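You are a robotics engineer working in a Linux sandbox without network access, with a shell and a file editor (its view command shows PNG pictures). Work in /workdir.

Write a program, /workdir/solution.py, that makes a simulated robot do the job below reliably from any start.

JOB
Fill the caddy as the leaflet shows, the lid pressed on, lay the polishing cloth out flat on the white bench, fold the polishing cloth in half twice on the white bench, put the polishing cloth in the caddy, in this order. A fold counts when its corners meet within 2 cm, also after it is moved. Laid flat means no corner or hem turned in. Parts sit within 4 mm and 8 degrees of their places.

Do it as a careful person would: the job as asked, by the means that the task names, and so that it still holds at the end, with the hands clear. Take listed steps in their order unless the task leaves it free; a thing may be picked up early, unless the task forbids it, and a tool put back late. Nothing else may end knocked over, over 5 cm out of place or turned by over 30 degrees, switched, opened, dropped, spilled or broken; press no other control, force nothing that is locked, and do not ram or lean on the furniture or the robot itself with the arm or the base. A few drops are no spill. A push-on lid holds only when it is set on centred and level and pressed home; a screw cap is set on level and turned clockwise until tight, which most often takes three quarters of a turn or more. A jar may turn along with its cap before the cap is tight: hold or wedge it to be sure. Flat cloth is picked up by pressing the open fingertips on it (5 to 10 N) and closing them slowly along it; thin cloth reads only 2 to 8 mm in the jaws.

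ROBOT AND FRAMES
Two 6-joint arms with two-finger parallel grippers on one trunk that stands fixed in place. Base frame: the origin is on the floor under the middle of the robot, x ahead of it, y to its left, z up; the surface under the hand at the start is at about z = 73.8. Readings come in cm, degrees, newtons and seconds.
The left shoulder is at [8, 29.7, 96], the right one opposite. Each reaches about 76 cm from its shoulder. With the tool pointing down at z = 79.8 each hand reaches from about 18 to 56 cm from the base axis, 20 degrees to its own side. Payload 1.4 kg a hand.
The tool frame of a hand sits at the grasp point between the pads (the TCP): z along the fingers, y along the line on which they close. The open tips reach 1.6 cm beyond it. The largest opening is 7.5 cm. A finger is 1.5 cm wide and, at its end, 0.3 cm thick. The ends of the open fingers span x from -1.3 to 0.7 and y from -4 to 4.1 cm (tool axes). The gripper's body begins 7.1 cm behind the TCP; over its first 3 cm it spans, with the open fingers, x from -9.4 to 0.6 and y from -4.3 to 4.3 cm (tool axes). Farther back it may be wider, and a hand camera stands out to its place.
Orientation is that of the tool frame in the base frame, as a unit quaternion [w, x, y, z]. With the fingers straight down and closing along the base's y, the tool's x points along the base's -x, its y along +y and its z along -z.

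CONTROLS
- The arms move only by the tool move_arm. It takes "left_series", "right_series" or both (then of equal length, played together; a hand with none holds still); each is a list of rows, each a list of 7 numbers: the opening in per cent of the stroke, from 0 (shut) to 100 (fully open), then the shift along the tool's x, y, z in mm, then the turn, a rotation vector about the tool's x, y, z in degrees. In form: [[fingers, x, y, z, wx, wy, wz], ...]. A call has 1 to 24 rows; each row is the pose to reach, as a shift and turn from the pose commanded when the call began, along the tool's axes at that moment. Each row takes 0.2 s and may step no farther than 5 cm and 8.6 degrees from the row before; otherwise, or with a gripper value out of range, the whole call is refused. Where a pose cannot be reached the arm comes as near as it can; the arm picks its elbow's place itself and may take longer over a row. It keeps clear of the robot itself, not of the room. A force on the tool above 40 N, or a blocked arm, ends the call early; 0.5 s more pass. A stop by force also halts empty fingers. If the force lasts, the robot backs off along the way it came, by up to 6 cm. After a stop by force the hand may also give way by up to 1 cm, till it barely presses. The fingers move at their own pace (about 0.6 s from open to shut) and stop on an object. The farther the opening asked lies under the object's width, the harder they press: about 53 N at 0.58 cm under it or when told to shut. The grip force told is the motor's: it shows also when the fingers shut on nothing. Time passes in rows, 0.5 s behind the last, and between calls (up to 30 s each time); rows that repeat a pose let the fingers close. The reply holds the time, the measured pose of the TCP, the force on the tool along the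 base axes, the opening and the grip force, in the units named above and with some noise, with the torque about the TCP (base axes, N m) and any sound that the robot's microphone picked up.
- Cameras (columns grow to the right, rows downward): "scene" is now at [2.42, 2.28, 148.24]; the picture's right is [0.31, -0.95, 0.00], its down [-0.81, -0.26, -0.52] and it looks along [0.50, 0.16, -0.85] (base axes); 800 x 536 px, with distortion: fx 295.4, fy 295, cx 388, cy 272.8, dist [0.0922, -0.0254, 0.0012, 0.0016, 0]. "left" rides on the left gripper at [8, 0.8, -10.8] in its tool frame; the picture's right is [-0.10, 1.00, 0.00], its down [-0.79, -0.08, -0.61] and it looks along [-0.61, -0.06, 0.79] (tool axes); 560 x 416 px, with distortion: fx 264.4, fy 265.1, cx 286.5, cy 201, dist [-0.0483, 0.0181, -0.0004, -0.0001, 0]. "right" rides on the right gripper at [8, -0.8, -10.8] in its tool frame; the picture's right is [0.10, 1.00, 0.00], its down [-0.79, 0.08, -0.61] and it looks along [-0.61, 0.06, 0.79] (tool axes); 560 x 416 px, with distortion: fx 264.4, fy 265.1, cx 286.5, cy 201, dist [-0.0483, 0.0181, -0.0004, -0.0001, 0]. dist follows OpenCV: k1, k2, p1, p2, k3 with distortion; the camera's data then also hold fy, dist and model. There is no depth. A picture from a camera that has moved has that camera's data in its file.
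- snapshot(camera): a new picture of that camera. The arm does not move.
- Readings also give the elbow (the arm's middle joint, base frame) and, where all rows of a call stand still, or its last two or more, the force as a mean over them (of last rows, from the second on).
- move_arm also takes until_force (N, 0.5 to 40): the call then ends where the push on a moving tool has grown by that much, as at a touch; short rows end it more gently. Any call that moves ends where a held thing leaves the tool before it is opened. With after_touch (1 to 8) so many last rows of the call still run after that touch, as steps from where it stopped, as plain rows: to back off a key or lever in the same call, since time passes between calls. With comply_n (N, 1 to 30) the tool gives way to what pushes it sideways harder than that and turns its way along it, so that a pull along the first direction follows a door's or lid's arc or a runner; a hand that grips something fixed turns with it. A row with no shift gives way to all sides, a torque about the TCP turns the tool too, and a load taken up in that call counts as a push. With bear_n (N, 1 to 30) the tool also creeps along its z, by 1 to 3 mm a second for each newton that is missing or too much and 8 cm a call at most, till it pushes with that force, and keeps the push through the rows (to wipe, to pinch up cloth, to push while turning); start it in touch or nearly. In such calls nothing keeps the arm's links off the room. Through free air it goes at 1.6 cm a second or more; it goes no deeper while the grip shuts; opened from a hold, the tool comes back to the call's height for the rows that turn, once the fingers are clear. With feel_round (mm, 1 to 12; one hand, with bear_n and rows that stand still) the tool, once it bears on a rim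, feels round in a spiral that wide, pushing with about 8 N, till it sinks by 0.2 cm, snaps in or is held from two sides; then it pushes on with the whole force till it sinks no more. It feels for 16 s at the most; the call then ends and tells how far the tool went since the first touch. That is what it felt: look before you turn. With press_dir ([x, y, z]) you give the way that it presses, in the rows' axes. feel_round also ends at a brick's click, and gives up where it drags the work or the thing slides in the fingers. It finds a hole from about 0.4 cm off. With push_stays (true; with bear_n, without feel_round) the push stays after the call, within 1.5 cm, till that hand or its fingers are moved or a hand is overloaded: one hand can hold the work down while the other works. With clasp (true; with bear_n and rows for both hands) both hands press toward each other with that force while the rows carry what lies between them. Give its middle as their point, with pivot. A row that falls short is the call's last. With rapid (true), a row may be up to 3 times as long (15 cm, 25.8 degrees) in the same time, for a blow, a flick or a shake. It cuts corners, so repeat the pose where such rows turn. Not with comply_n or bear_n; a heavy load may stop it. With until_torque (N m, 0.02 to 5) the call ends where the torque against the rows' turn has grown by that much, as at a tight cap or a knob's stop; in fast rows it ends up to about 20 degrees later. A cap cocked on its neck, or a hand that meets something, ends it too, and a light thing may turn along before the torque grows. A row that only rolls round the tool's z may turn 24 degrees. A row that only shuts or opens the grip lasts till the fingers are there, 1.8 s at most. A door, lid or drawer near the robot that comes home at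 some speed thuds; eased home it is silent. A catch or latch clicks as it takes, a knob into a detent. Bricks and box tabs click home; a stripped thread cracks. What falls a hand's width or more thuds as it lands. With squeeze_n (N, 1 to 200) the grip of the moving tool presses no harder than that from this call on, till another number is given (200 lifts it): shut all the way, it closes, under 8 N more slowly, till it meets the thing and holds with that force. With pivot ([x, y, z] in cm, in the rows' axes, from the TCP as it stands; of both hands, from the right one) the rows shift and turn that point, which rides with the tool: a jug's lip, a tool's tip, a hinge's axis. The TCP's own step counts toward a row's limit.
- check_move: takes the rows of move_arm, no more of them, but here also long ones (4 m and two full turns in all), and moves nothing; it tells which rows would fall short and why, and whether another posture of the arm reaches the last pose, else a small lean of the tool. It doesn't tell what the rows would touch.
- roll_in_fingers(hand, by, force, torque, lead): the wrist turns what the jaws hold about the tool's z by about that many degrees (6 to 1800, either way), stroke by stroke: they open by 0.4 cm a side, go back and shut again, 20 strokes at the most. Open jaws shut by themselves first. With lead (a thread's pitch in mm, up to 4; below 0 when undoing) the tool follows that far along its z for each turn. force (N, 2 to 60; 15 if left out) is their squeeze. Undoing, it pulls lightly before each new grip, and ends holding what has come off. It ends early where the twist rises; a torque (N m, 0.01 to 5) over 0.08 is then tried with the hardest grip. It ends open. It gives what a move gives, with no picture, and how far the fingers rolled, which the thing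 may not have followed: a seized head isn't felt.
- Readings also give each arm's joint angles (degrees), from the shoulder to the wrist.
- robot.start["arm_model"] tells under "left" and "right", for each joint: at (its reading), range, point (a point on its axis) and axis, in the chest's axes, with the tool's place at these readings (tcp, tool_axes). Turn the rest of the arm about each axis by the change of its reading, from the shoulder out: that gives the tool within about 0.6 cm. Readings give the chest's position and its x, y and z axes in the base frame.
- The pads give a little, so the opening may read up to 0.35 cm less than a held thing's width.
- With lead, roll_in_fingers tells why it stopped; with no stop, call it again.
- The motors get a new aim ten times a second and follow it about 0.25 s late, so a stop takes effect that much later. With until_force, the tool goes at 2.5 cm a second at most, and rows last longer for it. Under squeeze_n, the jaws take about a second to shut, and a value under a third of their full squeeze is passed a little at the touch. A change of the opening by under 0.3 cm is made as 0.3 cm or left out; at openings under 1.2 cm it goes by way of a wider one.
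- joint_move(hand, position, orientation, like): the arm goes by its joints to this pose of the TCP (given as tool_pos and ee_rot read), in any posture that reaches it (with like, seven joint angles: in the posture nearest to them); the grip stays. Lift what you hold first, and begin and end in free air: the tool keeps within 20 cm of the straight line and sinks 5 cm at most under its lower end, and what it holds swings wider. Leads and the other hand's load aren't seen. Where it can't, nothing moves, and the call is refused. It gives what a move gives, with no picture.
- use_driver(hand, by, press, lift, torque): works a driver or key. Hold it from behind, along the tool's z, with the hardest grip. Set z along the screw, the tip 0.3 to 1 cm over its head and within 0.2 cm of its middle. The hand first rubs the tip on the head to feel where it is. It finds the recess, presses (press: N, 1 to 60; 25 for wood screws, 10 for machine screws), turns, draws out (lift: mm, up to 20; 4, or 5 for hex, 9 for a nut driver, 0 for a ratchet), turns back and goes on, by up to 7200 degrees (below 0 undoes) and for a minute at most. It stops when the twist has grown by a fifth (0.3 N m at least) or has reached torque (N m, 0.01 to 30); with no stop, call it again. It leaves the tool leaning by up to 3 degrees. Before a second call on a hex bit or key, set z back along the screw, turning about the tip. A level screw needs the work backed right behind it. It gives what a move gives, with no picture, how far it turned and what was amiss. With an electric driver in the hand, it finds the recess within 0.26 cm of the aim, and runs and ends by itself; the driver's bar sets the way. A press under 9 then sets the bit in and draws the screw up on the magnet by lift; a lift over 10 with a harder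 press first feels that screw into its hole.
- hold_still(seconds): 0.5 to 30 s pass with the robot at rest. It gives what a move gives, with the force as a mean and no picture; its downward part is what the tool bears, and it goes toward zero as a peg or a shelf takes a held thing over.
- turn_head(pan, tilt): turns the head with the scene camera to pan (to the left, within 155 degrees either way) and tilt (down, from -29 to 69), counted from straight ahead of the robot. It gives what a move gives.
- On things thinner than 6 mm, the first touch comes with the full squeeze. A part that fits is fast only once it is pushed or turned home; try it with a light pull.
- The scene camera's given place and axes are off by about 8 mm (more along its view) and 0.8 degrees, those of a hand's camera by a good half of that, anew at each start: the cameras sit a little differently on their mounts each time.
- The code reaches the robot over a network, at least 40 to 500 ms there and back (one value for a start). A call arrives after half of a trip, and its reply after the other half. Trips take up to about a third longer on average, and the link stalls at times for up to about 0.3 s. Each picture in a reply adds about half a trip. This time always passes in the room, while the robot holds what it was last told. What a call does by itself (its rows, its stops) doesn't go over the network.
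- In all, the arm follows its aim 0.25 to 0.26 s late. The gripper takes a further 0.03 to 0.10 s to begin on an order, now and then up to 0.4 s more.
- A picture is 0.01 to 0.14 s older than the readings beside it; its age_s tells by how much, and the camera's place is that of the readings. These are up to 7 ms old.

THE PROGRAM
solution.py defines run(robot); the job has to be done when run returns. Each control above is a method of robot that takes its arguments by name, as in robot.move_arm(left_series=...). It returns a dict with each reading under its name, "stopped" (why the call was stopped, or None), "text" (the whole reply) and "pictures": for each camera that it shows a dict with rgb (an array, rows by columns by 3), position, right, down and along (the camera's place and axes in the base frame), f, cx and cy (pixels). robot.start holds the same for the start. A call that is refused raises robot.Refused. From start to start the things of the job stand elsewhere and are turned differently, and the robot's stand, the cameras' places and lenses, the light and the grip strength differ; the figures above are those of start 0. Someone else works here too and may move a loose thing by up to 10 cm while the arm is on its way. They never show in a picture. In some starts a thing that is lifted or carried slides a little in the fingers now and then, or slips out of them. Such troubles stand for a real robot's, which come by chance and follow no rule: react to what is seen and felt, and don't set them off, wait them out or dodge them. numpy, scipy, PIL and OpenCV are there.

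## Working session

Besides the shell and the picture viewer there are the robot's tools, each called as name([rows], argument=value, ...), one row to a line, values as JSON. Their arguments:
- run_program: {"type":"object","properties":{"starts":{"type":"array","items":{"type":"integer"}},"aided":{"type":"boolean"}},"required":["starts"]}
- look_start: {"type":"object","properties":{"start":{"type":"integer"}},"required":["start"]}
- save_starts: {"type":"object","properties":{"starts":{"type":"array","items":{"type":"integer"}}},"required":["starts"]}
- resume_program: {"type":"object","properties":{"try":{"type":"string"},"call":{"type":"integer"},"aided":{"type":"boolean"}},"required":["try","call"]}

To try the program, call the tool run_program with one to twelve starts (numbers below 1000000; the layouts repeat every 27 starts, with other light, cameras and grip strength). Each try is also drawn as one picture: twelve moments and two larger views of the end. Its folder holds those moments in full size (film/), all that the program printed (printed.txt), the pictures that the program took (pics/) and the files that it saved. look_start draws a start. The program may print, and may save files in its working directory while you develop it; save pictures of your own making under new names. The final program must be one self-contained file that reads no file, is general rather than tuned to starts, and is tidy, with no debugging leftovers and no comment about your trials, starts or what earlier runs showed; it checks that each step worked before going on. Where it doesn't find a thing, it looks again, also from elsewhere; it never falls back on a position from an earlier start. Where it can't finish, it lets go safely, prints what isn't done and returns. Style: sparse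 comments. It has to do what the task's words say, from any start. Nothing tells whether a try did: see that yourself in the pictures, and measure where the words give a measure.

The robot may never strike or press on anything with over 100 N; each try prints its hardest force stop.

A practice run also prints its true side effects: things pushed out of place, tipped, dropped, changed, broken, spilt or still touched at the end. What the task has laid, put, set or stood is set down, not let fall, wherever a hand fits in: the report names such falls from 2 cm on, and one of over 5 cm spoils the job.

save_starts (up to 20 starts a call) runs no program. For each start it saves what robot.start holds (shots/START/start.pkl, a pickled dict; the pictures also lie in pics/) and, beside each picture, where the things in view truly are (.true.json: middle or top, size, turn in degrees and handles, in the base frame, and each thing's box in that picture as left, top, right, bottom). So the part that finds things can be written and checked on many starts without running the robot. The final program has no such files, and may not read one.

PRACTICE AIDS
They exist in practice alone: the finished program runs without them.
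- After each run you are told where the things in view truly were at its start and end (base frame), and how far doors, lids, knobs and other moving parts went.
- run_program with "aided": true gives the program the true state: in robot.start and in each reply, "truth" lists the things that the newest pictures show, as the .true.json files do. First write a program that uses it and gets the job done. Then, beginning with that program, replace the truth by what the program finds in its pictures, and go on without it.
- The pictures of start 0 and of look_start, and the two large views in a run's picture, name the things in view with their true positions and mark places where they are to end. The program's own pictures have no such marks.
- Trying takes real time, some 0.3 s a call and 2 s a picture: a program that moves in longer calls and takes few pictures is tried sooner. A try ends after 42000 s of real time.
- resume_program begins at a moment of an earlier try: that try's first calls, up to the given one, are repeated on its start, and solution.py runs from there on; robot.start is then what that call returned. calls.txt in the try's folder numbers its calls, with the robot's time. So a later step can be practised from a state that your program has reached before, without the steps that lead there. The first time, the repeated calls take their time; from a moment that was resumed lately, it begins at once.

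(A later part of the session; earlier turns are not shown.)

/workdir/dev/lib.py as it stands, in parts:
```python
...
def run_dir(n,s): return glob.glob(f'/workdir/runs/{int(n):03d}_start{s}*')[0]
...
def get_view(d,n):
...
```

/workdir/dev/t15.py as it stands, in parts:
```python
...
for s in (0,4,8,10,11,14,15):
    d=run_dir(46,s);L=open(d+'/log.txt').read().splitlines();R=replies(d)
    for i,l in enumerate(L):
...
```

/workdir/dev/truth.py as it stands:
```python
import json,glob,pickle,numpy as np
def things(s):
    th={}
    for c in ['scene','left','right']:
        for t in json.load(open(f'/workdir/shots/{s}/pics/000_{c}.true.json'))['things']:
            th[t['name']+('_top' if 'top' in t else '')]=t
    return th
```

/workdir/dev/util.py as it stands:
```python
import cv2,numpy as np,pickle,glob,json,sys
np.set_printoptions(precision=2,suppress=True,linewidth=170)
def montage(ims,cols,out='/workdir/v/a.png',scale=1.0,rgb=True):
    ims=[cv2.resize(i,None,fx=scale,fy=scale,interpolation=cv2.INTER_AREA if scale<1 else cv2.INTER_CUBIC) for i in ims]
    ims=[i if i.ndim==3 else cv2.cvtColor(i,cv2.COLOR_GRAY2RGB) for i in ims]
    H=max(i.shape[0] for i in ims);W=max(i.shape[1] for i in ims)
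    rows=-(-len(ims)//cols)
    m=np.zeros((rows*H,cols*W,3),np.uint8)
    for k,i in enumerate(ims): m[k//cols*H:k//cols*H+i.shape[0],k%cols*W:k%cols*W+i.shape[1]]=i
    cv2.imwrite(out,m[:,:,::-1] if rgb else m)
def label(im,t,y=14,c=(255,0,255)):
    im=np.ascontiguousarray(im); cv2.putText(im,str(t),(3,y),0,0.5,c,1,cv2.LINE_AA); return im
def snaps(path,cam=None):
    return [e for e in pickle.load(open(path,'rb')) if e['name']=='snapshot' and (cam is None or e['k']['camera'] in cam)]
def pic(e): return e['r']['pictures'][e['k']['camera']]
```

run_program(starts=[0,1,3,4,5,6,7,8,9,10,11,15], aided=true)

```text
start 0: the program ran to its end; ended at 1072 s after 798 calls; force stops 1, the hardest at 54 N; side effects: none; picture: runs/052_start0/film.png
truly, at the start (base frame, cm): caddy middle [46.2, -12.1, 75.3], turned -82.0 degrees; beeswax tin middle [56.1, 29.7, 76.0], turned 144.0 degrees; round wax brush middle [44.3, 9.9, 79.3], turned -113.0 degrees; small oil flask middle [62.3, 19.0, 77.9], turned -163.0 degrees; cork block middle [32.2, 19.9, 76.2], turned 8.0 degrees; tin lid middle [47.4, 19.7, 74.3], turned -8.0 degrees; polishing cloth middle [40.2, 47.3, 75.9], its own corners [[43.9, 43.3, 73.9], [48.3, 48.9, 75.6], [37.1, 49.9, 78.7], [27.5, 44.0, 73.9]], 22% lying open; white bench top [57.0, 19.7, 73.8], turned -81.0 degrees; caddy top [42.2, -12.6, 74.4], turned -82.0 degrees; brush stand middle [52.2, 5.8, 75.0], turned -81.0 degrees
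truly, at the end (base frame, cm): caddy middle [46.2, -12.1, 75.3], turned -82.0 degrees; beeswax tin middle [56.0, -3.4, 76.6], turned 111.0 degrees; round wax brush middle [56.6, -8.6, 79.9], turned -137.0 degrees; small oil flask middle [57.3, -13.0, 78.5], turned -35.0 degrees; cork block middle [58.0, -18.5, 76.8], turned -84.0 degrees; tin lid middle [56.0, -3.4, 78.5], turned -21.0 degrees; polishing cloth middle [49.9, 30.6, 74.4], its own corners [[58.9, 42.2, 76.1], [56.2, 41.6, 75.7], [49.8, 14.0, 74.0], [35.3, 30.5, 75.8]], 51% lying open; white bench top [57.0, 19.7, 73.8], turned -81.0 degrees; caddy top [42.2, -12.6, 74.4], turned -82.0 degrees; brush stand middle [52.2, 5.8, 75.0], turned -81.0 degrees
KeyError: 'enough'
n't get to the cloth a51 542:the right hand didn't get to the cloth a51 575:the right hand didn't get to the cloth a51 608:the right hand didn't get to the cloth a51 641:the right hand didn't get to the cloth a51 674:the right hand didn't get to the cloth a51 707:the right hand didn't get to the cloth a51 740:the right hand didn't get to the cloth a51 773:the right hand didn't get to the cloth a51 real 1443s

start 1: the program ran to its end; ended at 1228 s after 841 calls; force stops 0; side effects: none; picture: runs/052_start1/film.png
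truly, at the start (base frame, cm): caddy middle [57.6, -25.3, 76.1], turned 84.0 degrees; beeswax tin middle [39.9, 17.4, 76.8], turned 6.0 degrees; round wax brush middle [66.3, 0.0, 80.1], turned 35.0 degrees; small oil flask middle [38.0, -6.7, 78.8], turned 163.0 degrees; cork block middle [42.2, 6.4, 77.0], turned 29.0 degrees; tin lid middle [54.7, 7.5, 75.2], turned -123.0 degrees; polishing cloth middle [43.7, 34.3, 77.0], its own corners [[47.2, 31.8, 74.7], [53.9, 35.9, 76.3], [45.5, 39.7, 76.5], [31.7, 33.5, 74.7]], 21% lying open; white bench top [63.7, 6.3, 74.6], turned -85.0 degrees; caddy top [61.6, -25.8, 75.2], turned 84.0 degrees; brush stand middle [63.5, -3.5, 75.8], turned -76.0 degrees
truly, at the end (base frame, cm): caddy middle [58.9, -25.2, 76.1], turned 84.0 degrees; beeswax tin middle [47.4, -31.4, 77.4], turned -50.0 degrees; round wax brush middle [44.6, -25.5, 78.8], turned -69.0 degrees; small oil flask middle [48.4, -21.8, 79.4], turned -69.0 degrees; cork block middle [49.0, -16.3, 77.6], turned 84.0 degrees; tin lid middle [47.4, -31.4, 79.3], turned -169.0 degrees; polishing cloth middle [63.7, -24.7, 76.2], its own corners [[57.4, -18.4, 75.5], [57.0, -18.1, 77.0], [58.2, -18.3, 75.8], [59.1, -19.5, 75.5]], 23% lying open; white bench top [63.7, 6.3, 74.6], turned -85.0 degrees; caddy top [62.8, -25.6, 75.2], turned 84.0 degrees; black bag middle [24.3, -76.8, 81.0]; sawdust sack middle [44.5, -72.1, 83.8]; base block middle [11.6, -87.4, 89.8], turned -59.0 degrees
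tin@37 lid@59 brush@169 251:the flask didn't go into its pocket 352:the flask didn't go into its pocket 453:the flask didn't go into its pocket flask@488 588:the cork didn't go into its pocket cork@630 a19 634:the cloth wasn't where it had been seen a19 a45 a71 a97 F50 G25 MEET [1.6 1.5] all 2.9 real 1667s

start 3: the program ran to its end; ended at 754 s after 407 calls; force stops 0; side effects: none; picture: runs/052_start3/film.png
truly, at the start (base frame, cm): caddy middle [38.9, -30.1, 74.5], turned -96.0 degrees; beeswax tin middle [38.7, -8.6, 75.2], turned 177.0 degrees; round wax brush middle [37.3, -0.1, 78.5], turned -103.0 degrees; small oil flask middle [54.3, -4.5, 77.2], turned -39.0 degrees; cork block middle [45.6, -13.1, 75.4], turned -171.0 degrees; tin lid middle [63.9, 1.7, 73.6], turned 84.0 degrees; polishing cloth middle [48.8, 32.1, 75.2], its own corners [[54.7, 28.9, 73.1], [58.0, 35.3, 74.0], [48.8, 36.9, 77.3], [39.2, 24.1, 73.2]], 19% lying open; white bench top [60.6, -2.1, 73.0], turned -96.0 degrees; caddy top [34.9, -29.7, 73.6], turned -96.0 degrees; brush stand middle [52.3, -14.2, 74.2], turned -96.0 degrees
truly, at the end (base frame, cm): caddy middle [38.9, -30.1, 74.5], turned -96.0 degrees; beeswax tin middle [50.4, -24.1, 75.8], turned 175.0 degrees; round wax brush middle [49.9, -29.1, 79.1], turned -139.0 degrees; small oil flask middle [49.5, -33.7, 77.8], turned -14.0 degrees; cork block middle [48.7, -38.9, 76.0], turned 84.0 degrees; tin lid middle [50.4, -24.1, 77.7], turned 78.0 degrees; polishing cloth middle [35.0, -29.2, 74.2], its own corners [[29.7, -35.8, 73.8], [26.9, -34.9, 74.8], [27.5, -35.4, 75.0], [27.6, -35.1, 73.7]], 26% lying open; white bench top [60.6, -2.1, 73.0], turned -96.0 degrees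; caddy top [34.9, -29.7, 73.6], turned -96.0 degrees; sawdust sack middle [26.7, -75.3, 82.2]; black bag middle [5.9, -76.0, 79.4]
tin@36 lid@63 brush@83 flask@112 cork@168 a20 185:the cloth wasn't where it had been seen a19 a30 a58 a97 F49 G25 MEET [2.2 0.8] all 3.1 real 1152s

start 4: the program ran to its end; ended at 897 s after 534 calls; force stops 0; side effects: none; picture: runs/052_start4/film.png
truly, at the start (base frame, cm): caddy middle [43.0, -33.7, 74.8], turned -100.0 degrees; beeswax tin middle [32.7, -2.9, 75.5], turned -146.0 degrees; round wax brush middle [33.4, 7.2, 78.8], turned 91.0 degrees; small oil flask middle [59.5, 1.8, 77.4], turned -46.0 degrees; cork block middle [51.6, -3.2, 75.7], turned 156.0 degrees; tin lid middle [61.3, -7.7, 73.8], turned 1.0 degrees; polishing cloth middle [48.0, 27.1, 75.3], its own corners [[50.8, 25.7, 73.3], [57.2, 31.7, 74.9], [47.4, 32.2, 76.4], [33.8, 25.1, 73.3]], 27% lying open; white bench top [59.0, -2.8, 73.3], turned -95.0 degrees; caddy top [39.1, -32.9, 73.8], turned -100.0 degrees; brush stand middle [51.0, -15.2, 74.5], turned -95.0 degrees; leaflet middle [77.3, -15.7, 86.5], turned -90.0 degrees
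truly, at the end (base frame, cm): caddy middle [42.9, -33.7, 74.8], turned -100.0 degrees; beeswax tin middle [55.0, -28.5, 76.1], turned -147.0 degrees; round wax brush middle [53.9, -33.6, 79.4], turned 30.0 degrees; small oil flask middle [53.1, -38.2, 78.0], turned -18.0 degrees; cork block middle [52.2, -43.3, 76.3], turned 80.0 degrees; tin lid middle [55.0, -28.5, 77.9], turned -20.0 degrees; polishing cloth middle [39.6, -32.0, 74.5], its own corners [[35.4, -24.1, 73.9], [36.8, -33.4, 74.4], [36.0, -32.4, 75.1], [34.2, -24.4, 74.4]], 25% lying open; white bench top [59.0, -2.8, 73.3], turned -95.0 degrees; caddy top [39.0, -32.9, 73.8], turned -100.0 degrees; sawdust sack middle [26.8, -76.8, 82.4]; black bag middle [6.1, -78.0, 79.6]
tin@57 lid@81 brush@107 flask@129 218:the cork didn't go into its pocket cork@270 a29 a72 a92 a92 a97 F50 G25 MEET [1.3 1.5] all 9.4 real 1366s

start 5: the program ran to its end; ended at 168 s after 105 calls; force stops 0; side effects: none; picture: runs/052_start5/film.png
truly, at the start (base frame, cm): caddy middle [41.3, -33.6, 74.8], turned 82.0 degrees; beeswax tin middle [36.0, -6.9, 75.5], turned -151.0 degrees; round wax brush middle [48.0, -3.4, 78.8], turned -29.0 degrees; small oil flask middle [54.6, -7.8, 77.4], turned 40.0 degrees; cork block middle [49.5, 14.8, 75.7], turned 135.0 degrees; tin lid middle [58.4, 6.0, 73.8], turned -155.0 degrees; polishing cloth middle [47.6, 24.6, 75.1], its own corners [[51.6, 23.0, 73.4], [56.2, 28.1, 75.2], [45.0, 24.9, 77.6], [37.8, 20.8, 73.4]], 24% lying open; white bench top [57.1, -2.8, 73.3], turned -97.0 degrees; caddy top [45.3, -34.2, 73.9], turned 82.0 degrees; brush stand middle [48.7, -14.9, 74.5], turned -97.0 degrees
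truly, at the end (base frame, cm): caddy middle [40.7, -34.1, 74.8], turned 82.0 degrees; beeswax tin middle [28.8, -39.6, 76.1], turned 170.0 degrees; round wax brush middle [48.0, -3.4, 78.8], turned -29.0 degrees; small oil flask middle [54.6, -7.8, 77.4], turned 40.0 degrees; cork block middle [49.5, 14.8, 75.7], turned 135.0 degrees; tin lid middle [37.7, -45.5, 75.9], turned -88.0 degrees; polishing cloth middle [47.6, 24.6, 75.1], its own corners [[51.6, 23.0, 73.4], [56.2, 28.1, 75.2], [45.0, 24.9, 77.6], [37.8, 20.8, 73.4]], 24% lying open; white bench top [57.1, -2.8, 73.3], turned -97.0 degrees; caddy top [44.6, -34.7, 73.9], turned 82.0 degrees; sawdust sack middle [22.6, -75.8, 82.4]; black bag middle [1.9, -76.3, 79.7]
Stopped, as the lid wasn't found. Not packed: lid, brush, flask, cork, cloth.
tin@38 87:the lid wasn't where it had been seen MEET [7.1 9.3] all 19.9 real 184s

start 6: the program ran to its end; ended at 1025 s after 613 calls; force stops 0; side effects: none; picture: runs/052_start6/film.png
truly, at the start (base frame, cm): caddy middle [41.1, -39.0, 76.3], turned -96.0 degrees; beeswax tin middle [47.1, -10.5, 77.0], turned -134.0 degrees; round wax brush middle [55.7, -23.1, 80.3], turned -132.0 degrees; small oil flask middle [50.2, 0.3, 79.0], turned -85.0 degrees; cork block middle [42.8, 7.1, 77.2], turned 31.0 degrees; tin lid middle [31.5, -5.5, 75.4], turned 1.0 degrees; polishing cloth middle [41.5, 18.8, 76.9], its own corners [[45.2, 16.0, 74.9], [50.5, 23.3, 75.0], [39.0, 19.3, 80.3], [30.4, 14.9, 74.9]], 26% lying open; white bench top [58.0, -11.7, 74.8], turned -102.0 degrees; caddy top [37.1, -38.6, 75.4], turned -96.0 degrees; brush stand middle [48.6, -23.0, 76.0], turned -102.0 degrees
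truly, at the end (base frame, cm): caddy middle [41.1, -39.0, 76.3], turned -96.0 degrees; beeswax tin middle [52.7, -32.9, 77.6], turned -169.0 degrees; round wax brush middle [52.1, -38.1, 80.9], turned -148.0 degrees; small oil flask middle [51.6, -42.7, 79.6], turned 50.0 degrees; cork block middle [51.0, -47.9, 77.8], turned -97.0 degrees; tin lid middle [52.7, -32.9, 79.5], turned -54.0 degrees; polishing cloth middle [36.2, -37.8, 76.0], its own corners [[28.6, -44.4, 75.7], [29.8, -44.9, 75.5], [29.1, -44.1, 77.2], [29.7, -44.9, 76.6]], 25% lying open; white bench top [58.0, -11.7, 74.8], turned -102.0 degrees; caddy top [37.1, -38.6, 75.4], turned -96.0 degrees; sawdust sack middle [16.9, -81.1, 84.0]; black bag middle [-3.8, -79.7, 81.2]
tin@65 lid@93 brush@120 flask@149 cork@194 a26 240:the cloth wasn't gripped a26 a49 a76 a92 a97 F47 a97 F51 G27 MEET [1.3 1.2] all 2.0 real 1530s

start 7: the program ran to its end; ended at 1464 s after 743 calls; force stops 0; side effects: none; picture: runs/052_start7/film.png
truly, at the start (base frame, cm): caddy middle [53.3, -23.3, 76.4], turned -96.0 degrees; beeswax tin middle [61.7, 17.6, 77.1], turned 18.0 degrees; round wax brush middle [64.2, 10.0, 80.4], turned 146.0 degrees; small oil flask middle [54.2, 3.0, 79.1], turned -13.0 degrees; cork block middle [45.8, 9.5, 77.3], turned -10.0 degrees; tin lid middle [53.8, 25.2, 75.5], turned -84.0 degrees; polishing cloth middle [39.6, 37.1, 77.3], its own corners [[42.9, 33.4, 75.0], [48.8, 41.9, 75.8], [41.4, 41.6, 79.3], [27.8, 36.1, 75.1]], 20% lying open; white bench top [61.0, 10.1, 75.0], turned -82.0 degrees; caddy top [49.3, -22.9, 75.5], turned -96.0 degrees; brush stand middle [56.0, -3.8, 76.1], turned -82.0 degrees
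truly, at the end (base frame, cm): caddy middle [53.3, -23.3, 76.4], turned -96.0 degrees; beeswax tin middle [64.7, -17.1, 77.7], turned -47.0 degrees; round wax brush middle [64.7, -22.2, 81.1], turned 90.0 degrees; small oil flask middle [63.8, -26.8, 79.7], turned 1.0 degrees; cork block middle [63.2, -32.2, 77.9], turned -97.0 degrees; tin lid middle [64.7, -17.1, 79.6], turned -145.0 degrees; polishing cloth middle [47.0, 18.8, 75.2], its own corners [[29.6, 7.2, 75.3], [36.4, 35.2, 75.6], [62.6, 30.0, 76.6], [55.8, 6.8, 75.0]], 96% lying open; white bench top [61.0, 10.1, 75.0], turned -82.0 degrees; caddy top [49.3, -22.9, 75.5], turned -96.0 degrees; brush stand middle [56.0, -3.8, 76.1], turned -82.0 degrees
KeyError: 'enough'
tin@56 78:the lid wasn't where it had been seen lid@113 brush@175 flask@199 cork@220 a20 a32 a28 a29 a32 a42 a39 431:the cloth wasn't where it had been seen a43 450:the cloth wasn't where it had been seen a43 a63 a95 a41 a34 a71 a95 a88 a96 real 2409s

start 8: the program ran to its end; ended at 1448 s after 759 calls; force stops 0; side effects: none; picture: runs/052_start8/film.png
truly, at the start (base frame, cm): caddy middle [43.3, -35.8, 74.5], turned 95.0 degrees; beeswax tin middle [40.4, -9.2, 75.2], turned -154.0 degrees; round wax brush middle [62.6, -11.0, 78.5], turned -18.0 degrees; small oil flask middle [43.5, -20.6, 77.2], turned 171.0 degrees; cork block middle [62.1, 7.3, 75.4], turned 7.0 degrees; tin lid middle [54.2, 1.4, 73.6], turned 74.0 degrees; polishing cloth middle [45.7, 29.8, 75.1], its own corners [[49.3, 26.7, 73.1], [53.8, 34.4, 76.2], [46.0, 34.9, 74.2], [32.7, 26.7, 73.1]], 24% lying open; white bench top [60.1, -1.3, 73.0], turned -88.0 degrees; caddy top [47.2, -35.4, 73.6], turned 95.0 degrees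; brush stand middle [53.6, -14.5, 74.2], turned -88.0 degrees
truly, at the end (base frame, cm): caddy middle [43.3, -35.8, 74.5], turned 95.0 degrees; beeswax tin middle [33.2, -44.0, 75.8], turned 152.0 degrees; cork block middle [31.8, -28.9, 76.0], turned -84.0 degrees; tin lid middle [33.2, -44.0, 77.7], turned 20.0 degrees; polishing cloth middle [41.3, 0.2, 73.7], its own corners [[35.5, -6.2, 75.2], [35.5, -5.2, 76.2], [34.5, -6.4, 73.1], [37.0, -4.1, 73.4]], 25% lying open; white bench top [60.1, -1.3, 73.0], turned -88.0 degrees; brush stand middle [53.6, -14.5, 74.2], turned -88.0 degrees
KeyError: 'enough'
tin@40 lid@66 brush@90 flask@113 cork@148 a23 a46 a96 a97 F49 a48 a60 a71 a91 a98 F49 a47 a96 a99 F48 G25 755:a layer of the cloth stayed behind G25 real 2293s

start 9: the program ran to its end; ended at 1254 s after 638 calls; force stops 0; side effects: none; picture: runs/052_start9/film.png
truly, at the start (base frame, cm): caddy middle [50.2, -45.2, 75.1], turned -102.0 degrees; beeswax tin middle [47.3, -7.4, 75.8], turned 157.0 degrees; round wax brush middle [47.3, -15.4, 79.1], turned -65.0 degrees; small oil flask middle [56.3, -12.9, 77.8], turned -119.0 degrees; cork block middle [34.8, -8.0, 76.0], turned -176.0 degrees; tin lid middle [68.1, -8.0, 74.2], turned -56.0 degrees; polishing cloth middle [46.3, 16.8, 75.6], its own corners [[48.3, 12.4, 73.7], [53.8, 18.0, 74.5], [46.2, 22.1, 75.3], [32.5, 16.7, 73.7]], 24% lying open; white bench top [63.6, -11.7, 73.6], turned -99.0 degrees; caddy top [46.2, -44.3, 74.2], turned -102.0 degrees; brush stand middle [54.8, -23.5, 74.8], turned -99.0 degrees
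truly, at the end (base frame, cm): caddy middle [50.2, -45.2, 75.1], turned -102.0 degrees; beeswax tin middle [62.3, -40.3, 76.4], turned 86.0 degrees; round wax brush middle [61.1, -45.4, 79.7], turned -97.0 degrees; small oil flask middle [60.2, -49.7, 78.4], turned -111.0 degrees; cork block middle [59.1, -55.0, 76.6], turned 79.0 degrees; tin lid middle [62.3, -40.3, 78.3], turned -68.0 degrees; polishing cloth middle [47.0, -2.7, 73.8], its own corners [[63.5, 9.2, 74.8], [35.6, 12.6, 74.7], [30.5, -15.4, 73.7], [58.8, -17.5, 75.1]], 96% lying open; white bench top [63.6, -11.7, 73.6], turned -99.0 degrees; brush stand middle [54.8, -23.5, 74.8], turned -99.0 degrees
KeyError: 'enough'
tin@40 lid@62 brush@90 flask@116 cork@148 a25 168:the right hand didn't get to the cloth a26 a45 a83 a85 a72 320:the left hand didn't get to the cloth a72 a73 a85 a73 a74 a84 a96 F49 569:a layer of the cloth stayed behind F47 a51 a96 real 2010s

start 10: the program ran to its end; ended at 1306 s after 657 calls; force stops 0; side effects: none; picture: runs/052_start10/film.png
truly, at the start (base frame, cm): caddy middle [35.4, -41.9, 76.2], turned -95.0 degrees; beeswax tin middle [28.3, -11.1, 76.9], turned 23.0 degrees; round wax brush middle [54.3, -28.4, 80.2], turned 10.0 degrees; small oil flask middle [38.3, -20.0, 78.9], turned -179.0 degrees; cork block middle [50.9, 3.9, 77.1], turned -42.0 degrees; tin lid middle [56.5, -14.5, 75.3], turned 1.0 degrees; polishing cloth middle [53.4, 14.1, 76.9], its own corners [[56.1, 9.4, 74.8], [63.0, 7.8, 76.5], [54.3, 16.6, 81.1], [40.9, 18.4, 74.8]], 23% lying open; white bench top [57.3, -14.6, 74.7], turned -105.0 degrees; caddy top [31.4, -41.6, 75.3], turned -95.0 degrees; brush stand middle [47.3, -25.4, 75.9], turned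 -105.0 degrees
truly, at the end (base frame, cm): caddy middle [35.4, -41.9, 76.2], turned -95.0 degrees; beeswax tin middle [46.8, -35.8, 77.5], turned -21.0 degrees; round wax brush middle [46.4, -40.8, 80.8], turned -5.0 degrees; small oil flask middle [46.0, -45.4, 79.5], turned 106.0 degrees; cork block middle [45.5, -50.8, 77.7], turned -96.0 degrees; tin lid middle [46.8, -35.8, 79.4], turned -25.0 degrees; polishing cloth middle [56.2, -1.7, 76.0], its own corners [[47.9, -1.2, 74.8], [52.0, -18.6, 75.9], [58.6, -2.2, 75.2], [59.4, 3.0, 77.0]], 26% lying open; white bench top [57.3, -14.6, 74.7], turned -105.0 degrees; caddy top [31.4, -41.5, 75.3], turned -95.0 degrees; brush stand middle [47.3, -25.4, 75.9], turned -105.0 degrees
KeyError: 'enough'
re it had been seen 80:the brush wasn't where it had been seen brush@105 flask@124 cork@144 a23 a48 a91 a97 283:the cloth wasn't gripped a97 a97 a95 F50 G13 453:the left hand didn't get to the cloth a13 486:the left hand didn't get to the cloth a13 519:the left hand didn't get to the cloth a13 a21 a39 610:the left hand didn't get to the cloth a37 a28 655:the cloth wasn't where it had been seen a28 real 1914s

start 11: the program ran to its end; ended at 1332 s after 704 calls; force stops 0; side effects: none; picture: runs/052_start11/film.png
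truly, at the start (base frame, cm): caddy middle [40.9, -38.5, 75.7], turned -95.0 degrees; beeswax tin middle [56.3, -0.8, 76.4], turned -13.0 degrees; round wax brush middle [55.5, -12.2, 79.7], turned -153.0 degrees; small oil flask middle [45.5, -15.3, 78.3], turned 97.0 degrees; cork block middle [29.2, -5.1, 76.6], turned -17.0 degrees; tin lid middle [38.6, -8.2, 74.7], turned 20.0 degrees; polishing cloth middle [49.4, 21.3, 76.5], its own corners [[52.6, 16.6, 74.2], [58.5, 20.8, 76.4], [50.3, 25.4, 80.8], [38.0, 20.9, 74.3]], 20% lying open; white bench top [59.8, -10.3, 74.2], turned -102.0 degrees; caddy top [36.9, -38.2, 74.7], turned -95.0 degrees; brush stand middle [50.3, -21.6, 75.4], turned -102.0 degrees; leaflet middle [76.4, -16.2, 87.4], turned -101.0 degrees
truly, at the end (base frame, cm): caddy middle [40.9, -38.5, 75.7], turned -95.0 degrees; beeswax tin middle [52.2, -32.3, 77.0], turned -48.0 degrees; round wax brush middle [51.8, -37.4, 80.3], turned 173.0 degrees; small oil flask middle [51.4, -42.0, 78.9], turned 21.0 degrees; cork block middle [50.8, -47.2, 77.2], turned -95.0 degrees; tin lid middle [52.2, -32.3, 78.8], turned -15.0 degrees; polishing cloth middle [49.6, 5.0, 75.2], its own corners [[50.7, 22.0, 75.1], [39.4, -3.6, 75.6], [43.0, -5.7, 74.8], [44.9, 10.8, 75.9]], 42% lying open; white bench top [59.8, -10.3, 74.2], turned -102.0 degrees; brush stand middle [50.3, -21.6, 75.4], turned -102.0 degrees
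KeyError: 'enough'
tin@40 lid@64 brush@94 flask@125 cork@175 a22 a56 a90 a98 F48 a48 a51 a57 a96 a92 a101 F50 G29 a29 a30 a30 a41 real 2207s

start 15: the program ran to its end; ended at 1216 s after 633 calls; force stops 0; side effects: none; picture: runs/052_start15/film.png
truly, at the start (base frame, cm): caddy middle [42.0, -32.1, 76.4], turned -91.0 degrees; beeswax tin middle [47.7, 8.4, 77.1], turned -109.0 degrees; round wax brush middle [41.1, -14.2, 80.4], turned 171.0 degrees; small oil flask middle [57.3, 1.2, 79.1], turned -19.0 degrees; cork block middle [32.7, -3.9, 77.3], turned -162.0 degrees; tin lid middle [52.4, -6.5, 75.5], turned 87.0 degrees; polishing cloth middle [43.3, 31.1, 77.2], its own corners [[43.6, 26.4, 75.0], [51.1, 28.6, 76.0], [40.0, 34.3, 79.4], [31.0, 33.4, 75.1]], 20% lying open; white bench top [58.6, -1.3, 75.0], turned -89.0 degrees; caddy top [38.0, -32.0, 75.5], turned -91.0 degrees; brush stand middle [51.9, -14.5, 76.1], turned -89.0 degrees
truly, at the end (base frame, cm): caddy middle [42.0, -32.1, 76.4], turned -91.0 degrees; beeswax tin middle [52.8, -25.2, 77.7], turned -140.0 degrees; round wax brush middle [52.8, -30.4, 81.0], turned 150.0 degrees; small oil flask middle [52.8, -35.0, 79.7], turned 9.0 degrees; cork block middle [52.6, -40.3, 77.9], turned 88.0 degrees; tin lid middle [52.8, -25.2, 79.6], turned 45.0 degrees; polishing cloth middle [42.3, 12.7, 75.2], its own corners [[54.8, -3.8, 75.8], [57.9, 23.8, 75.7], [29.5, 28.7, 76.5], [26.3, 0.7, 75.0]], 95% lying open; white bench top [58.6, -1.3, 75.0], turned -89.0 degrees; brush stand middle [51.9, -14.5, 76.1], turned -89.0 degrees
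KeyError: 'enough'
tin@40 lid@60 brush@82 flask@102 cork@125 a22 130:the cloth wasn't where it had been seen a22 a42 a74 a99 F49 G28 a19 a24 a48 a55 a82 a92 a92 a97 594:the cloth wasn't gripped a96 631:the cloth wasn't gripped a96 real 2059s
```

```bash
cd /workdir && X='follow\|route\| obs \|touch\|STAGE\| inf \|^ \| hold \|stretch'; for a in "1 750 999" "3 315 999" "4 445 999" ; do set -- $a; echo "== $1"; dev/lg 52 $1 $2 $3 "$X" 150; done
```

```text
== 1
756 1068s pinch right 1.6/1 0.00 [96. 24. 0.]
760 1073s corner [ 0.8 -1.2] seen-true [ 0.3 -0.2 -0. ]
768 1087s pinch right 1.1/0 0.26 [96. 24. 0.]
772 1095s lay -5.32 l [-3 25]>[11 25] roll -62>-69 tilt 0 bank 50 lean 0 r [-3 48]>[11 48] roll 36>49 tilt 35 bank -50 lean 0
777 1112s corner [ 2.2 -3. ] seen-true [-0.1 0.2 -0.1]
778 1112s corner [-0. -3.2] seen-true [ 1.9 -0.8 -1.1]
780 1114s corner [ 0.1 -0.3] seen-true [-0.1 -0.1 -0.1]
781 1114s corner [-1.4 0.2] seen-true [ 0.5 -0.5 -1.1]
784 1119s DOWN l z 1.8 0.18 0[-2.3 0. 2.4] 1[-2.9 -1.5 0.1] MEET [2.8 3. ] all 29.2
785 1119s DOWN r z 2.1 0.26 2[-3. -2.1 0.7] 3[-0.1 -1.4 0.3] MEET [2.8 3. ] all 29.2
788 1124s DOWN l z 12.0 3.98 0[-2. 2.1 1. ] 1[-2.7 1.8 0.1] MEET [1.2 2.9] all 29.2
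789 1124s DOWN r z 11.9 3.96 2[-2.7 1.6 0.8] 3[-0.1 2.8 0.5] MEET [1.2 2.9] all 29.2
792 1133s CLOTH 1 area 0.50 flaw 0.49 [ 0.1 0.4 -0.3 -0.6] 0.70 0.60 open 0.49 [1. 0.1 0.8 0.5] MEET [1.2 2.9] all 29.2
792 1133s lay 0.62 l [12 25]>[12 52] roll 10>45 tilt 24 bank 50 lean 20
794 1139s corner [-0.3 0. ] seen-true [-0.1 -0.2 0. ]
801 1151s pinch left 1.8/4 0.24 [ 5. 24. -6.]
803 1153s DOWN l z 8.0 0.24 0[-5.4 -0.6 8.5] 1[-3.7 -3. 8. ] MEET [3. 2.8] all 23.9
804 1153s stayed (np.float64(0.7777777777777778), np.float64(0.0))
806 1156s corner [0. 0.] seen-true [ 0.1 -0.1 -0.7]
808 1159s corner [-0.1 0.3] seen-true [-0.1 0.2 -0.7]
811 1163s DOWN l z 2.3 0.26 0[-5.4 -1. 2.2] 1[-4.5 -0.3 3.4] 2[-6. -1.9 0.5] 3[-5.1 0.5 0.5] MEET [1.6 2.6] all 3.7
814 1168s DOWN l z 12.1 3.96 0[-5.7 3. 2.2] 1[-5. 3.7 3.4] 2[-6.4 2.2 0.6] 3[-5.4 4.6 0.5] MEET [1.6 2.6] all 3.5
816 1172s CLOTH 2 area 0.25 flaw 0.67 [-0.6 0.1 0.9 -0.3] 0.50 0.50 open 0.27 [2.2 3.4 0.6 0.5] MEET [1.6 2.6] all 3.5
816 1172s lay 0.18 r [ 8 47]>[31 74] roll 45>-16 tilt 0 bank -50 lean 47
818 1181s corner [-0.1 -0.1] seen-true [ 0.2 -0.1 -0.5]
823 1190s ! {'stopped': 'stopped in row 2 (right hand): the held thing left the tool; the commanded pose is now the measur
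826 1194s pinch right 2.1/6 0.44 [94. 0. -8.]
828 1196s DOWN r z 6.7 0.44 0[-4.8 -0.7 7.8] 1[-3.6 0.9 9.3] 2[-4.3 -3. 6.6] 3[-2.8 -1.9 6.8] MEET [2.5 1.9] all 4.8
829 1196s stayed (np.float64(1.0), np.float64(0.0))
833 1208s DOWN r z 22.6 0.44 0[ 1. -5. 21.4] 1[-0.4 -5. 23.1] 2[ 3. -3.8 20.9] 3[ 1.8 -2.4 21.7] MEET [2.2 2. ] all 4.2
836 1216s DOWN r z 3.8 0.44 0[ 2. -4.3 1.3] 1[ 2.2 -4.8 3. ] 2[ 2.1 -3.3 0.7] 3[ 0.9 -2.6 1. ] MEET [1.8 1.5] all 3.2
839 1222s DOWN r z 10.6 4.04 0[-1.2 -4.3 0.9] 1[-0.9 -4.6 2.4] 2[-1.2 -3.4 1.2] 3[-2.5 -2.6 0.9] MEET [1.6 1.5] all 2.9
841 1228s END MEET [1.6 1.5] all 2.9
== 3
318 594s pinch left 0.9/1 0.19 [-96. 24. 0.]
320 597s corner [ 0.5 -0.5] seen-true [ 0.3 -0.4 -0.7]
328 610s pinch right 1.6/0 0.24 [84. 12. 0.]
333 619s lay -3.12 l [-6 27]>[ 8 27] roll -85>-93 tilt 24 bank 40 lean 0 r [-6 52]>[ 8 52] roll 6>26 tilt 0 bank -40 lean 0
338 636s corner [ 0.6 -0.4] seen-true [ 0.2 0.1 -0.6]
339 636s corner [ 1.4 -1.4] seen-true [-0. -0.1 -0.1]
341 639s corner [ 0.1 -0. ] seen-true [ 0.2 0.1 -0.6]
342 639s corner [0.4 0.1] seen-true [ 0.4 -0.1 -0.1]
345 644s DOWN l z 1.9 0.19 1[-1.6 -1.3 1.3] 2[-2.8 -2. 0.6] MEET [1.8 1.5] all 29.3
346 644s DOWN r z 1.9 0.24 0[-2.8 -0.9 1.5] 3[-2.8 -2.1 0.1] MEET [1.8 1.5] all 29.3
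349 649s DOWN l z 12.1 4.01 1[-1.7 1.7 0.4] 2[-2.7 1.7 0.5] MEET [1.3 1. ] all 29.4
350 649s DOWN r z 11.7 3.96 0[-2.7 2.4 0.3] 3[-2.5 1.1 0.1] MEET [1.3 1. ] all 29.4
354 661s CLOTH 1 area 0.49 flaw 0.47 [-0.1 0.3 -0.6 -0.5] 0.40 0.20 open 0.50 [0.3 0.4 0.5 0.1] MEET [1.3 1. ] all 29.4
354 661s lay 0.42 l [12 26]>[10 53] roll 4>40 tilt 24 bank 50 lean 13
356 668s corner [-0.2 0.4] seen-true [ 0.2 0.4 -0.4]
364 681s pinch left 1.8/4 0.26 [-9. 24. -6.]
366 683s DOWN l z 7.9 0.26 1[-5.1 -2.5 8.3] 2[-4.6 -2.1 8.7] MEET [1.3 0.8] all 23.8
367 683s stayed (np.float64(0.6666666666666666), np.float64(0.0))
369 686s corner [ 0. -0.3] seen-true [ 0.2 -0.8 0.1]
371 689s corner [-0.1 0.4] seen-true [ 0.1 -0.3 0.1]
374 693s DOWN l z 2.4 0.26 0[-4.8 -2. 0.2] 1[-6.1 -0.8 2.5] 2[-5.2 -1.1 2.3] 3[-6.1 -1.7 0.1] MEET [1.3 1. ] all 2.9
376 696s ! {'left': 'row 2 (row 2: the arm would meet the other arm; short by 0.9 cm and 2.0 degrees)'}
377 696s DOWN l z 3.4 3.96 0[-5.2 -0.6 0.2] 1[-6.1 0.5 3. ] 2[-5.3 0.2 2.7] 3[-6.5 -0.3 0.1] MEET [1.3 0.9] all 3.1
381 704s CLOTH 2 area 0.25 flaw 0.33 [-0.3 -0.2 0. -0. ] 0.50 0.30 open 0.26 [0.2 3. 2.7 0.1] MEET [1.3 0.9] all 3.1
381 704s lay 0.00 r [10 52]>[11 84] roll -53>6 tilt 0 bank 50 lean 0
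383 711s corner [-0.3 0.3] seen-true [-0. 0.1 -0. ]
389 721s ! {'stopped': 'stopped in row 2 (right hand): the held thing left the tool; the commanded pose is now the measur
392 726s pinch right 2.5/6 0.48 [-10. 0. 8.]
394 728s DOWN r z 6.5 0.48 0[-2.7 -2.2 6.7] 1[-5.5 -0.9 6.9] 2[-4.8 -0.8 7.7] 3[-3.9 -3.4 5.4] MEET [2.2 1.1] all 3.6
395 728s stayed (np.float64(1.0), np.float64(0.0))
398 734s DOWN r z 22.4 0.48 0[-3.2 -2. 22.7] 1[-5.9 0. 23. ] 2[-5.4 0.2 23.4] 3[-2.8 -3.8 21.4] MEET [2.2 0.6] all 5.2
401 743s DOWN r z 2.6 0.48 0[-2.2 -1.1 1.5] 1[-5.1 -0.8 2.4] 2[-4.5 -1.4 3.1] 3[-4.2 -0.8 0.7] MEET [2.1 1.1] all 3.0
404 748s DOWN r z 12.5 3.96 0[-2.9 2.7 0.8] 1[-5.8 3.1 1.8] 2[-5.1 2.7 2. ] 3[-5.1 3. 0.7] MEET [2.2 0.8] all 3.1
407 754s END MEET [2.2 0.8] all 3.1
== 4
449 740s pinch left 1.4/0 0.20 [-94. 12. 0.]
451 744s corner [ 2.5 -1. ] seen-true [ 2. -1.2 -0.6]
458 756s pinch right 1.6/1 0.22 [86. 24. 0.]
461 762s lay -4.42 l [-1 28]>[12 28] roll -68>-77 tilt 24 bank 40 lean 0 r [-1 51]>[12 51] roll 25>43 tilt 12 bank -40 lean 0
466 779s corner [ 1.1 -2.7] seen-true [-0.2 -1.1 -0.6]
467 779s corner [-0.3 -3.3] seen-true [ 0.5 -0.8 -0.4]
469 782s corner [-0. 1.5] seen-true [-0.3 0.4 -0.5]
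470 782s corner [0.4 0.1] seen-true [ 0.9 -0.7 -0.4]
473 786s DOWN l z 2.1 0.20 1[-3. -1.6 0.6] 2[-2.9 0.1 1.5] MEET [0.5 1.9] all 28.5
474 786s DOWN r z 2.0 0.22 0[-3.1 -1.6 0.6] 3[-3. -1.2 0.9] MEET [0.5 1.9] all 28.5
477 791s DOWN l z 12.1 3.98 1[-0.4 1.6 0.1] 2[-0.2 2.8 0.7] MEET [0.8 1.4] all 28.8
478 791s DOWN r z 11.6 4.03 0[-0.2 1.6 0.1] 3[0.3 2. 0.6] MEET [0.8 1.4] all 28.8
481 801s CLOTH 1 area 0.50 flaw 0.79 [ 0.4 0.6 -1. -0.2] 0.80 0.50 open 0.49 [0.1 0.1 0.7 0.6] MEET [0.8 1.4] all 28.8
481 801s lay 0.65 l [16 27]>[14 54] roll 7>41 tilt 24 bank 50 lean 21
483 806s corner [0.3 0.4] seen-true [-0.4 -0.5 -0.6]
491 820s pinch left 1.8/3 0.24 [-9. 24. -6.]
493 822s DOWN l z 8.3 0.24 1[-1.3 -5.6 5.5] 2[-1.9 -4.9 6.4] MEET [0.8 1.3] all 26.0
494 822s stayed (np.float64(0.7777777777777778), np.float64(0.0))
496 825s corner [0. 0.5] seen-true [-0. 0.1 0. ]
498 828s corner [-0. 0.3] seen-true [-0.1 0.4 0. ]
501 832s DOWN l z 2.4 0.24 0[-6. -1.7 0.1] 1[2.9 4.1 0.5] 2[2. 2.9 1.6] 3[-5.2 -1.3 0.7] MEET [1. 1.8] all 10.6
503 834s ! {'left': 'row 2 (row 2: the arm would meet the other arm; short by 0.6 cm and 1.0 degrees)'}
504 834s DOWN l z 3.0 3.96 0[-6.2 -0.5 0.1] 1[2.7 5.3 0.5] 2[1.8 3.9 1.1] 3[-5.4 -0.2 0.7] MEET [1. 1.8] all 10.6
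507 841s CLOTH 2 area 0.25 flaw 0.55 [-0.1 0.1 -0.4 0.1] 0.80 0.50 open 0.26 [0.1 0.5 1.1 0.7] MEET [1. 1.8] all 10.6
507 841s lay 0.00 r [10 49]>[16 74] roll 36>-16 tilt 0 bank -50 lean 0
509 849s corner [ 0.8 -1. ] seen-true [ 0.8 -0.7 -0. ]
515 860s ! {'stopped': 'stopped in row 2 (right hand): the held thing left the tool; the commanded pose is now the measur
518 864s pinch right 3.1/4 0.51 [83. 0. -8.]
520 866s DOWN r z 7.1 0.51 0[-2.4 -3.6 7.2] 1[-0.5 2.7 2.6] 2[-0.5 3.1 4.2] 3[-3.4 -3.3 6.8] MEET [1.1 1.7] all 8.1
521 866s stayed (np.float64(1.0), np.float64(0.037037037037037035))
525 877s DOWN r z 22.4 0.51 0[ 3.3 -4. 23.2] 1[-0.9 -1. 17.1] 2[-1.4 -1.4 18.3] 3[ 3.1 -5.2 22.7] MEET [1.3 1.4] all 8.1
528 886s DOWN r z 2.6 0.51 0[ 3.1 -3.6 1.5] 1[-5. -1. 1.1] 2[-4.1 -1. 2.6] 3[ 2.3 -4.6 1.1] MEET [1.4 1.8] all 8.6
531 891s DOWN r z 12.5 4.00 0[-0.3 -4. 0.6] 1[-9.4 -1.4 1.1] 2[-8.5 -2.4 1.8] 3[-0.8 -5.1 1.1] MEET [1.3 1.5] all 9.4
534 896s END MEET [1.3 1.5] all 9.4
```

```bash
cd /workdir && cat > dev/hz.py <<'E'
from lib import *
import re
# hz.py cols zoom half run pattern starts...  (head views of the cloth at CLOTH lines matching the pattern)
cols,z,H,n,pat=int(sys.argv[1]),float(sys.argv[2]),int(sys.argv[3]),sys.argv[4],sys.argv[5]
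ims=[]
for s in sys.argv[6:]:
    d=run_dir(n,s)
    for l in open(d+'/log.txt'):
        if re.search(pat,l):
            k=int(l.split()[0]); v=get_view(d,k); m=(v.rgb[...,0].astype(int)-v.rgb[...,2]>100)&(v.rgb[...,1].astype(int)-v.rgb[...,2]>85)
            lab,_=ndimage.label(m); m=lab==np.argmax(np.bincount(lab[lab>0])); ys,xs=np.nonzero(m); cx,cy=(xs.min()+xs.max())//2,(ys.min()+ys.max())//2
            t=re.search(r'MEET.*',l)
            ims.append(label(cv2.resize(v.rgb[cy-H:cy+H,cx-H:cx+H],None,fx=z,fy=z,interpolation=cv2.INTER_CUBIC),f'{s}:{k} '+(re.sub(' +',' ',t.group()[5:]) if t else '')))
montage(ims,cols,scale=1)
E
python dev/hz.py 5 3.6 38 52 'CLOTH 2|END' 1 3 4 6 8 10 11 15
```

```text
(no output)
```

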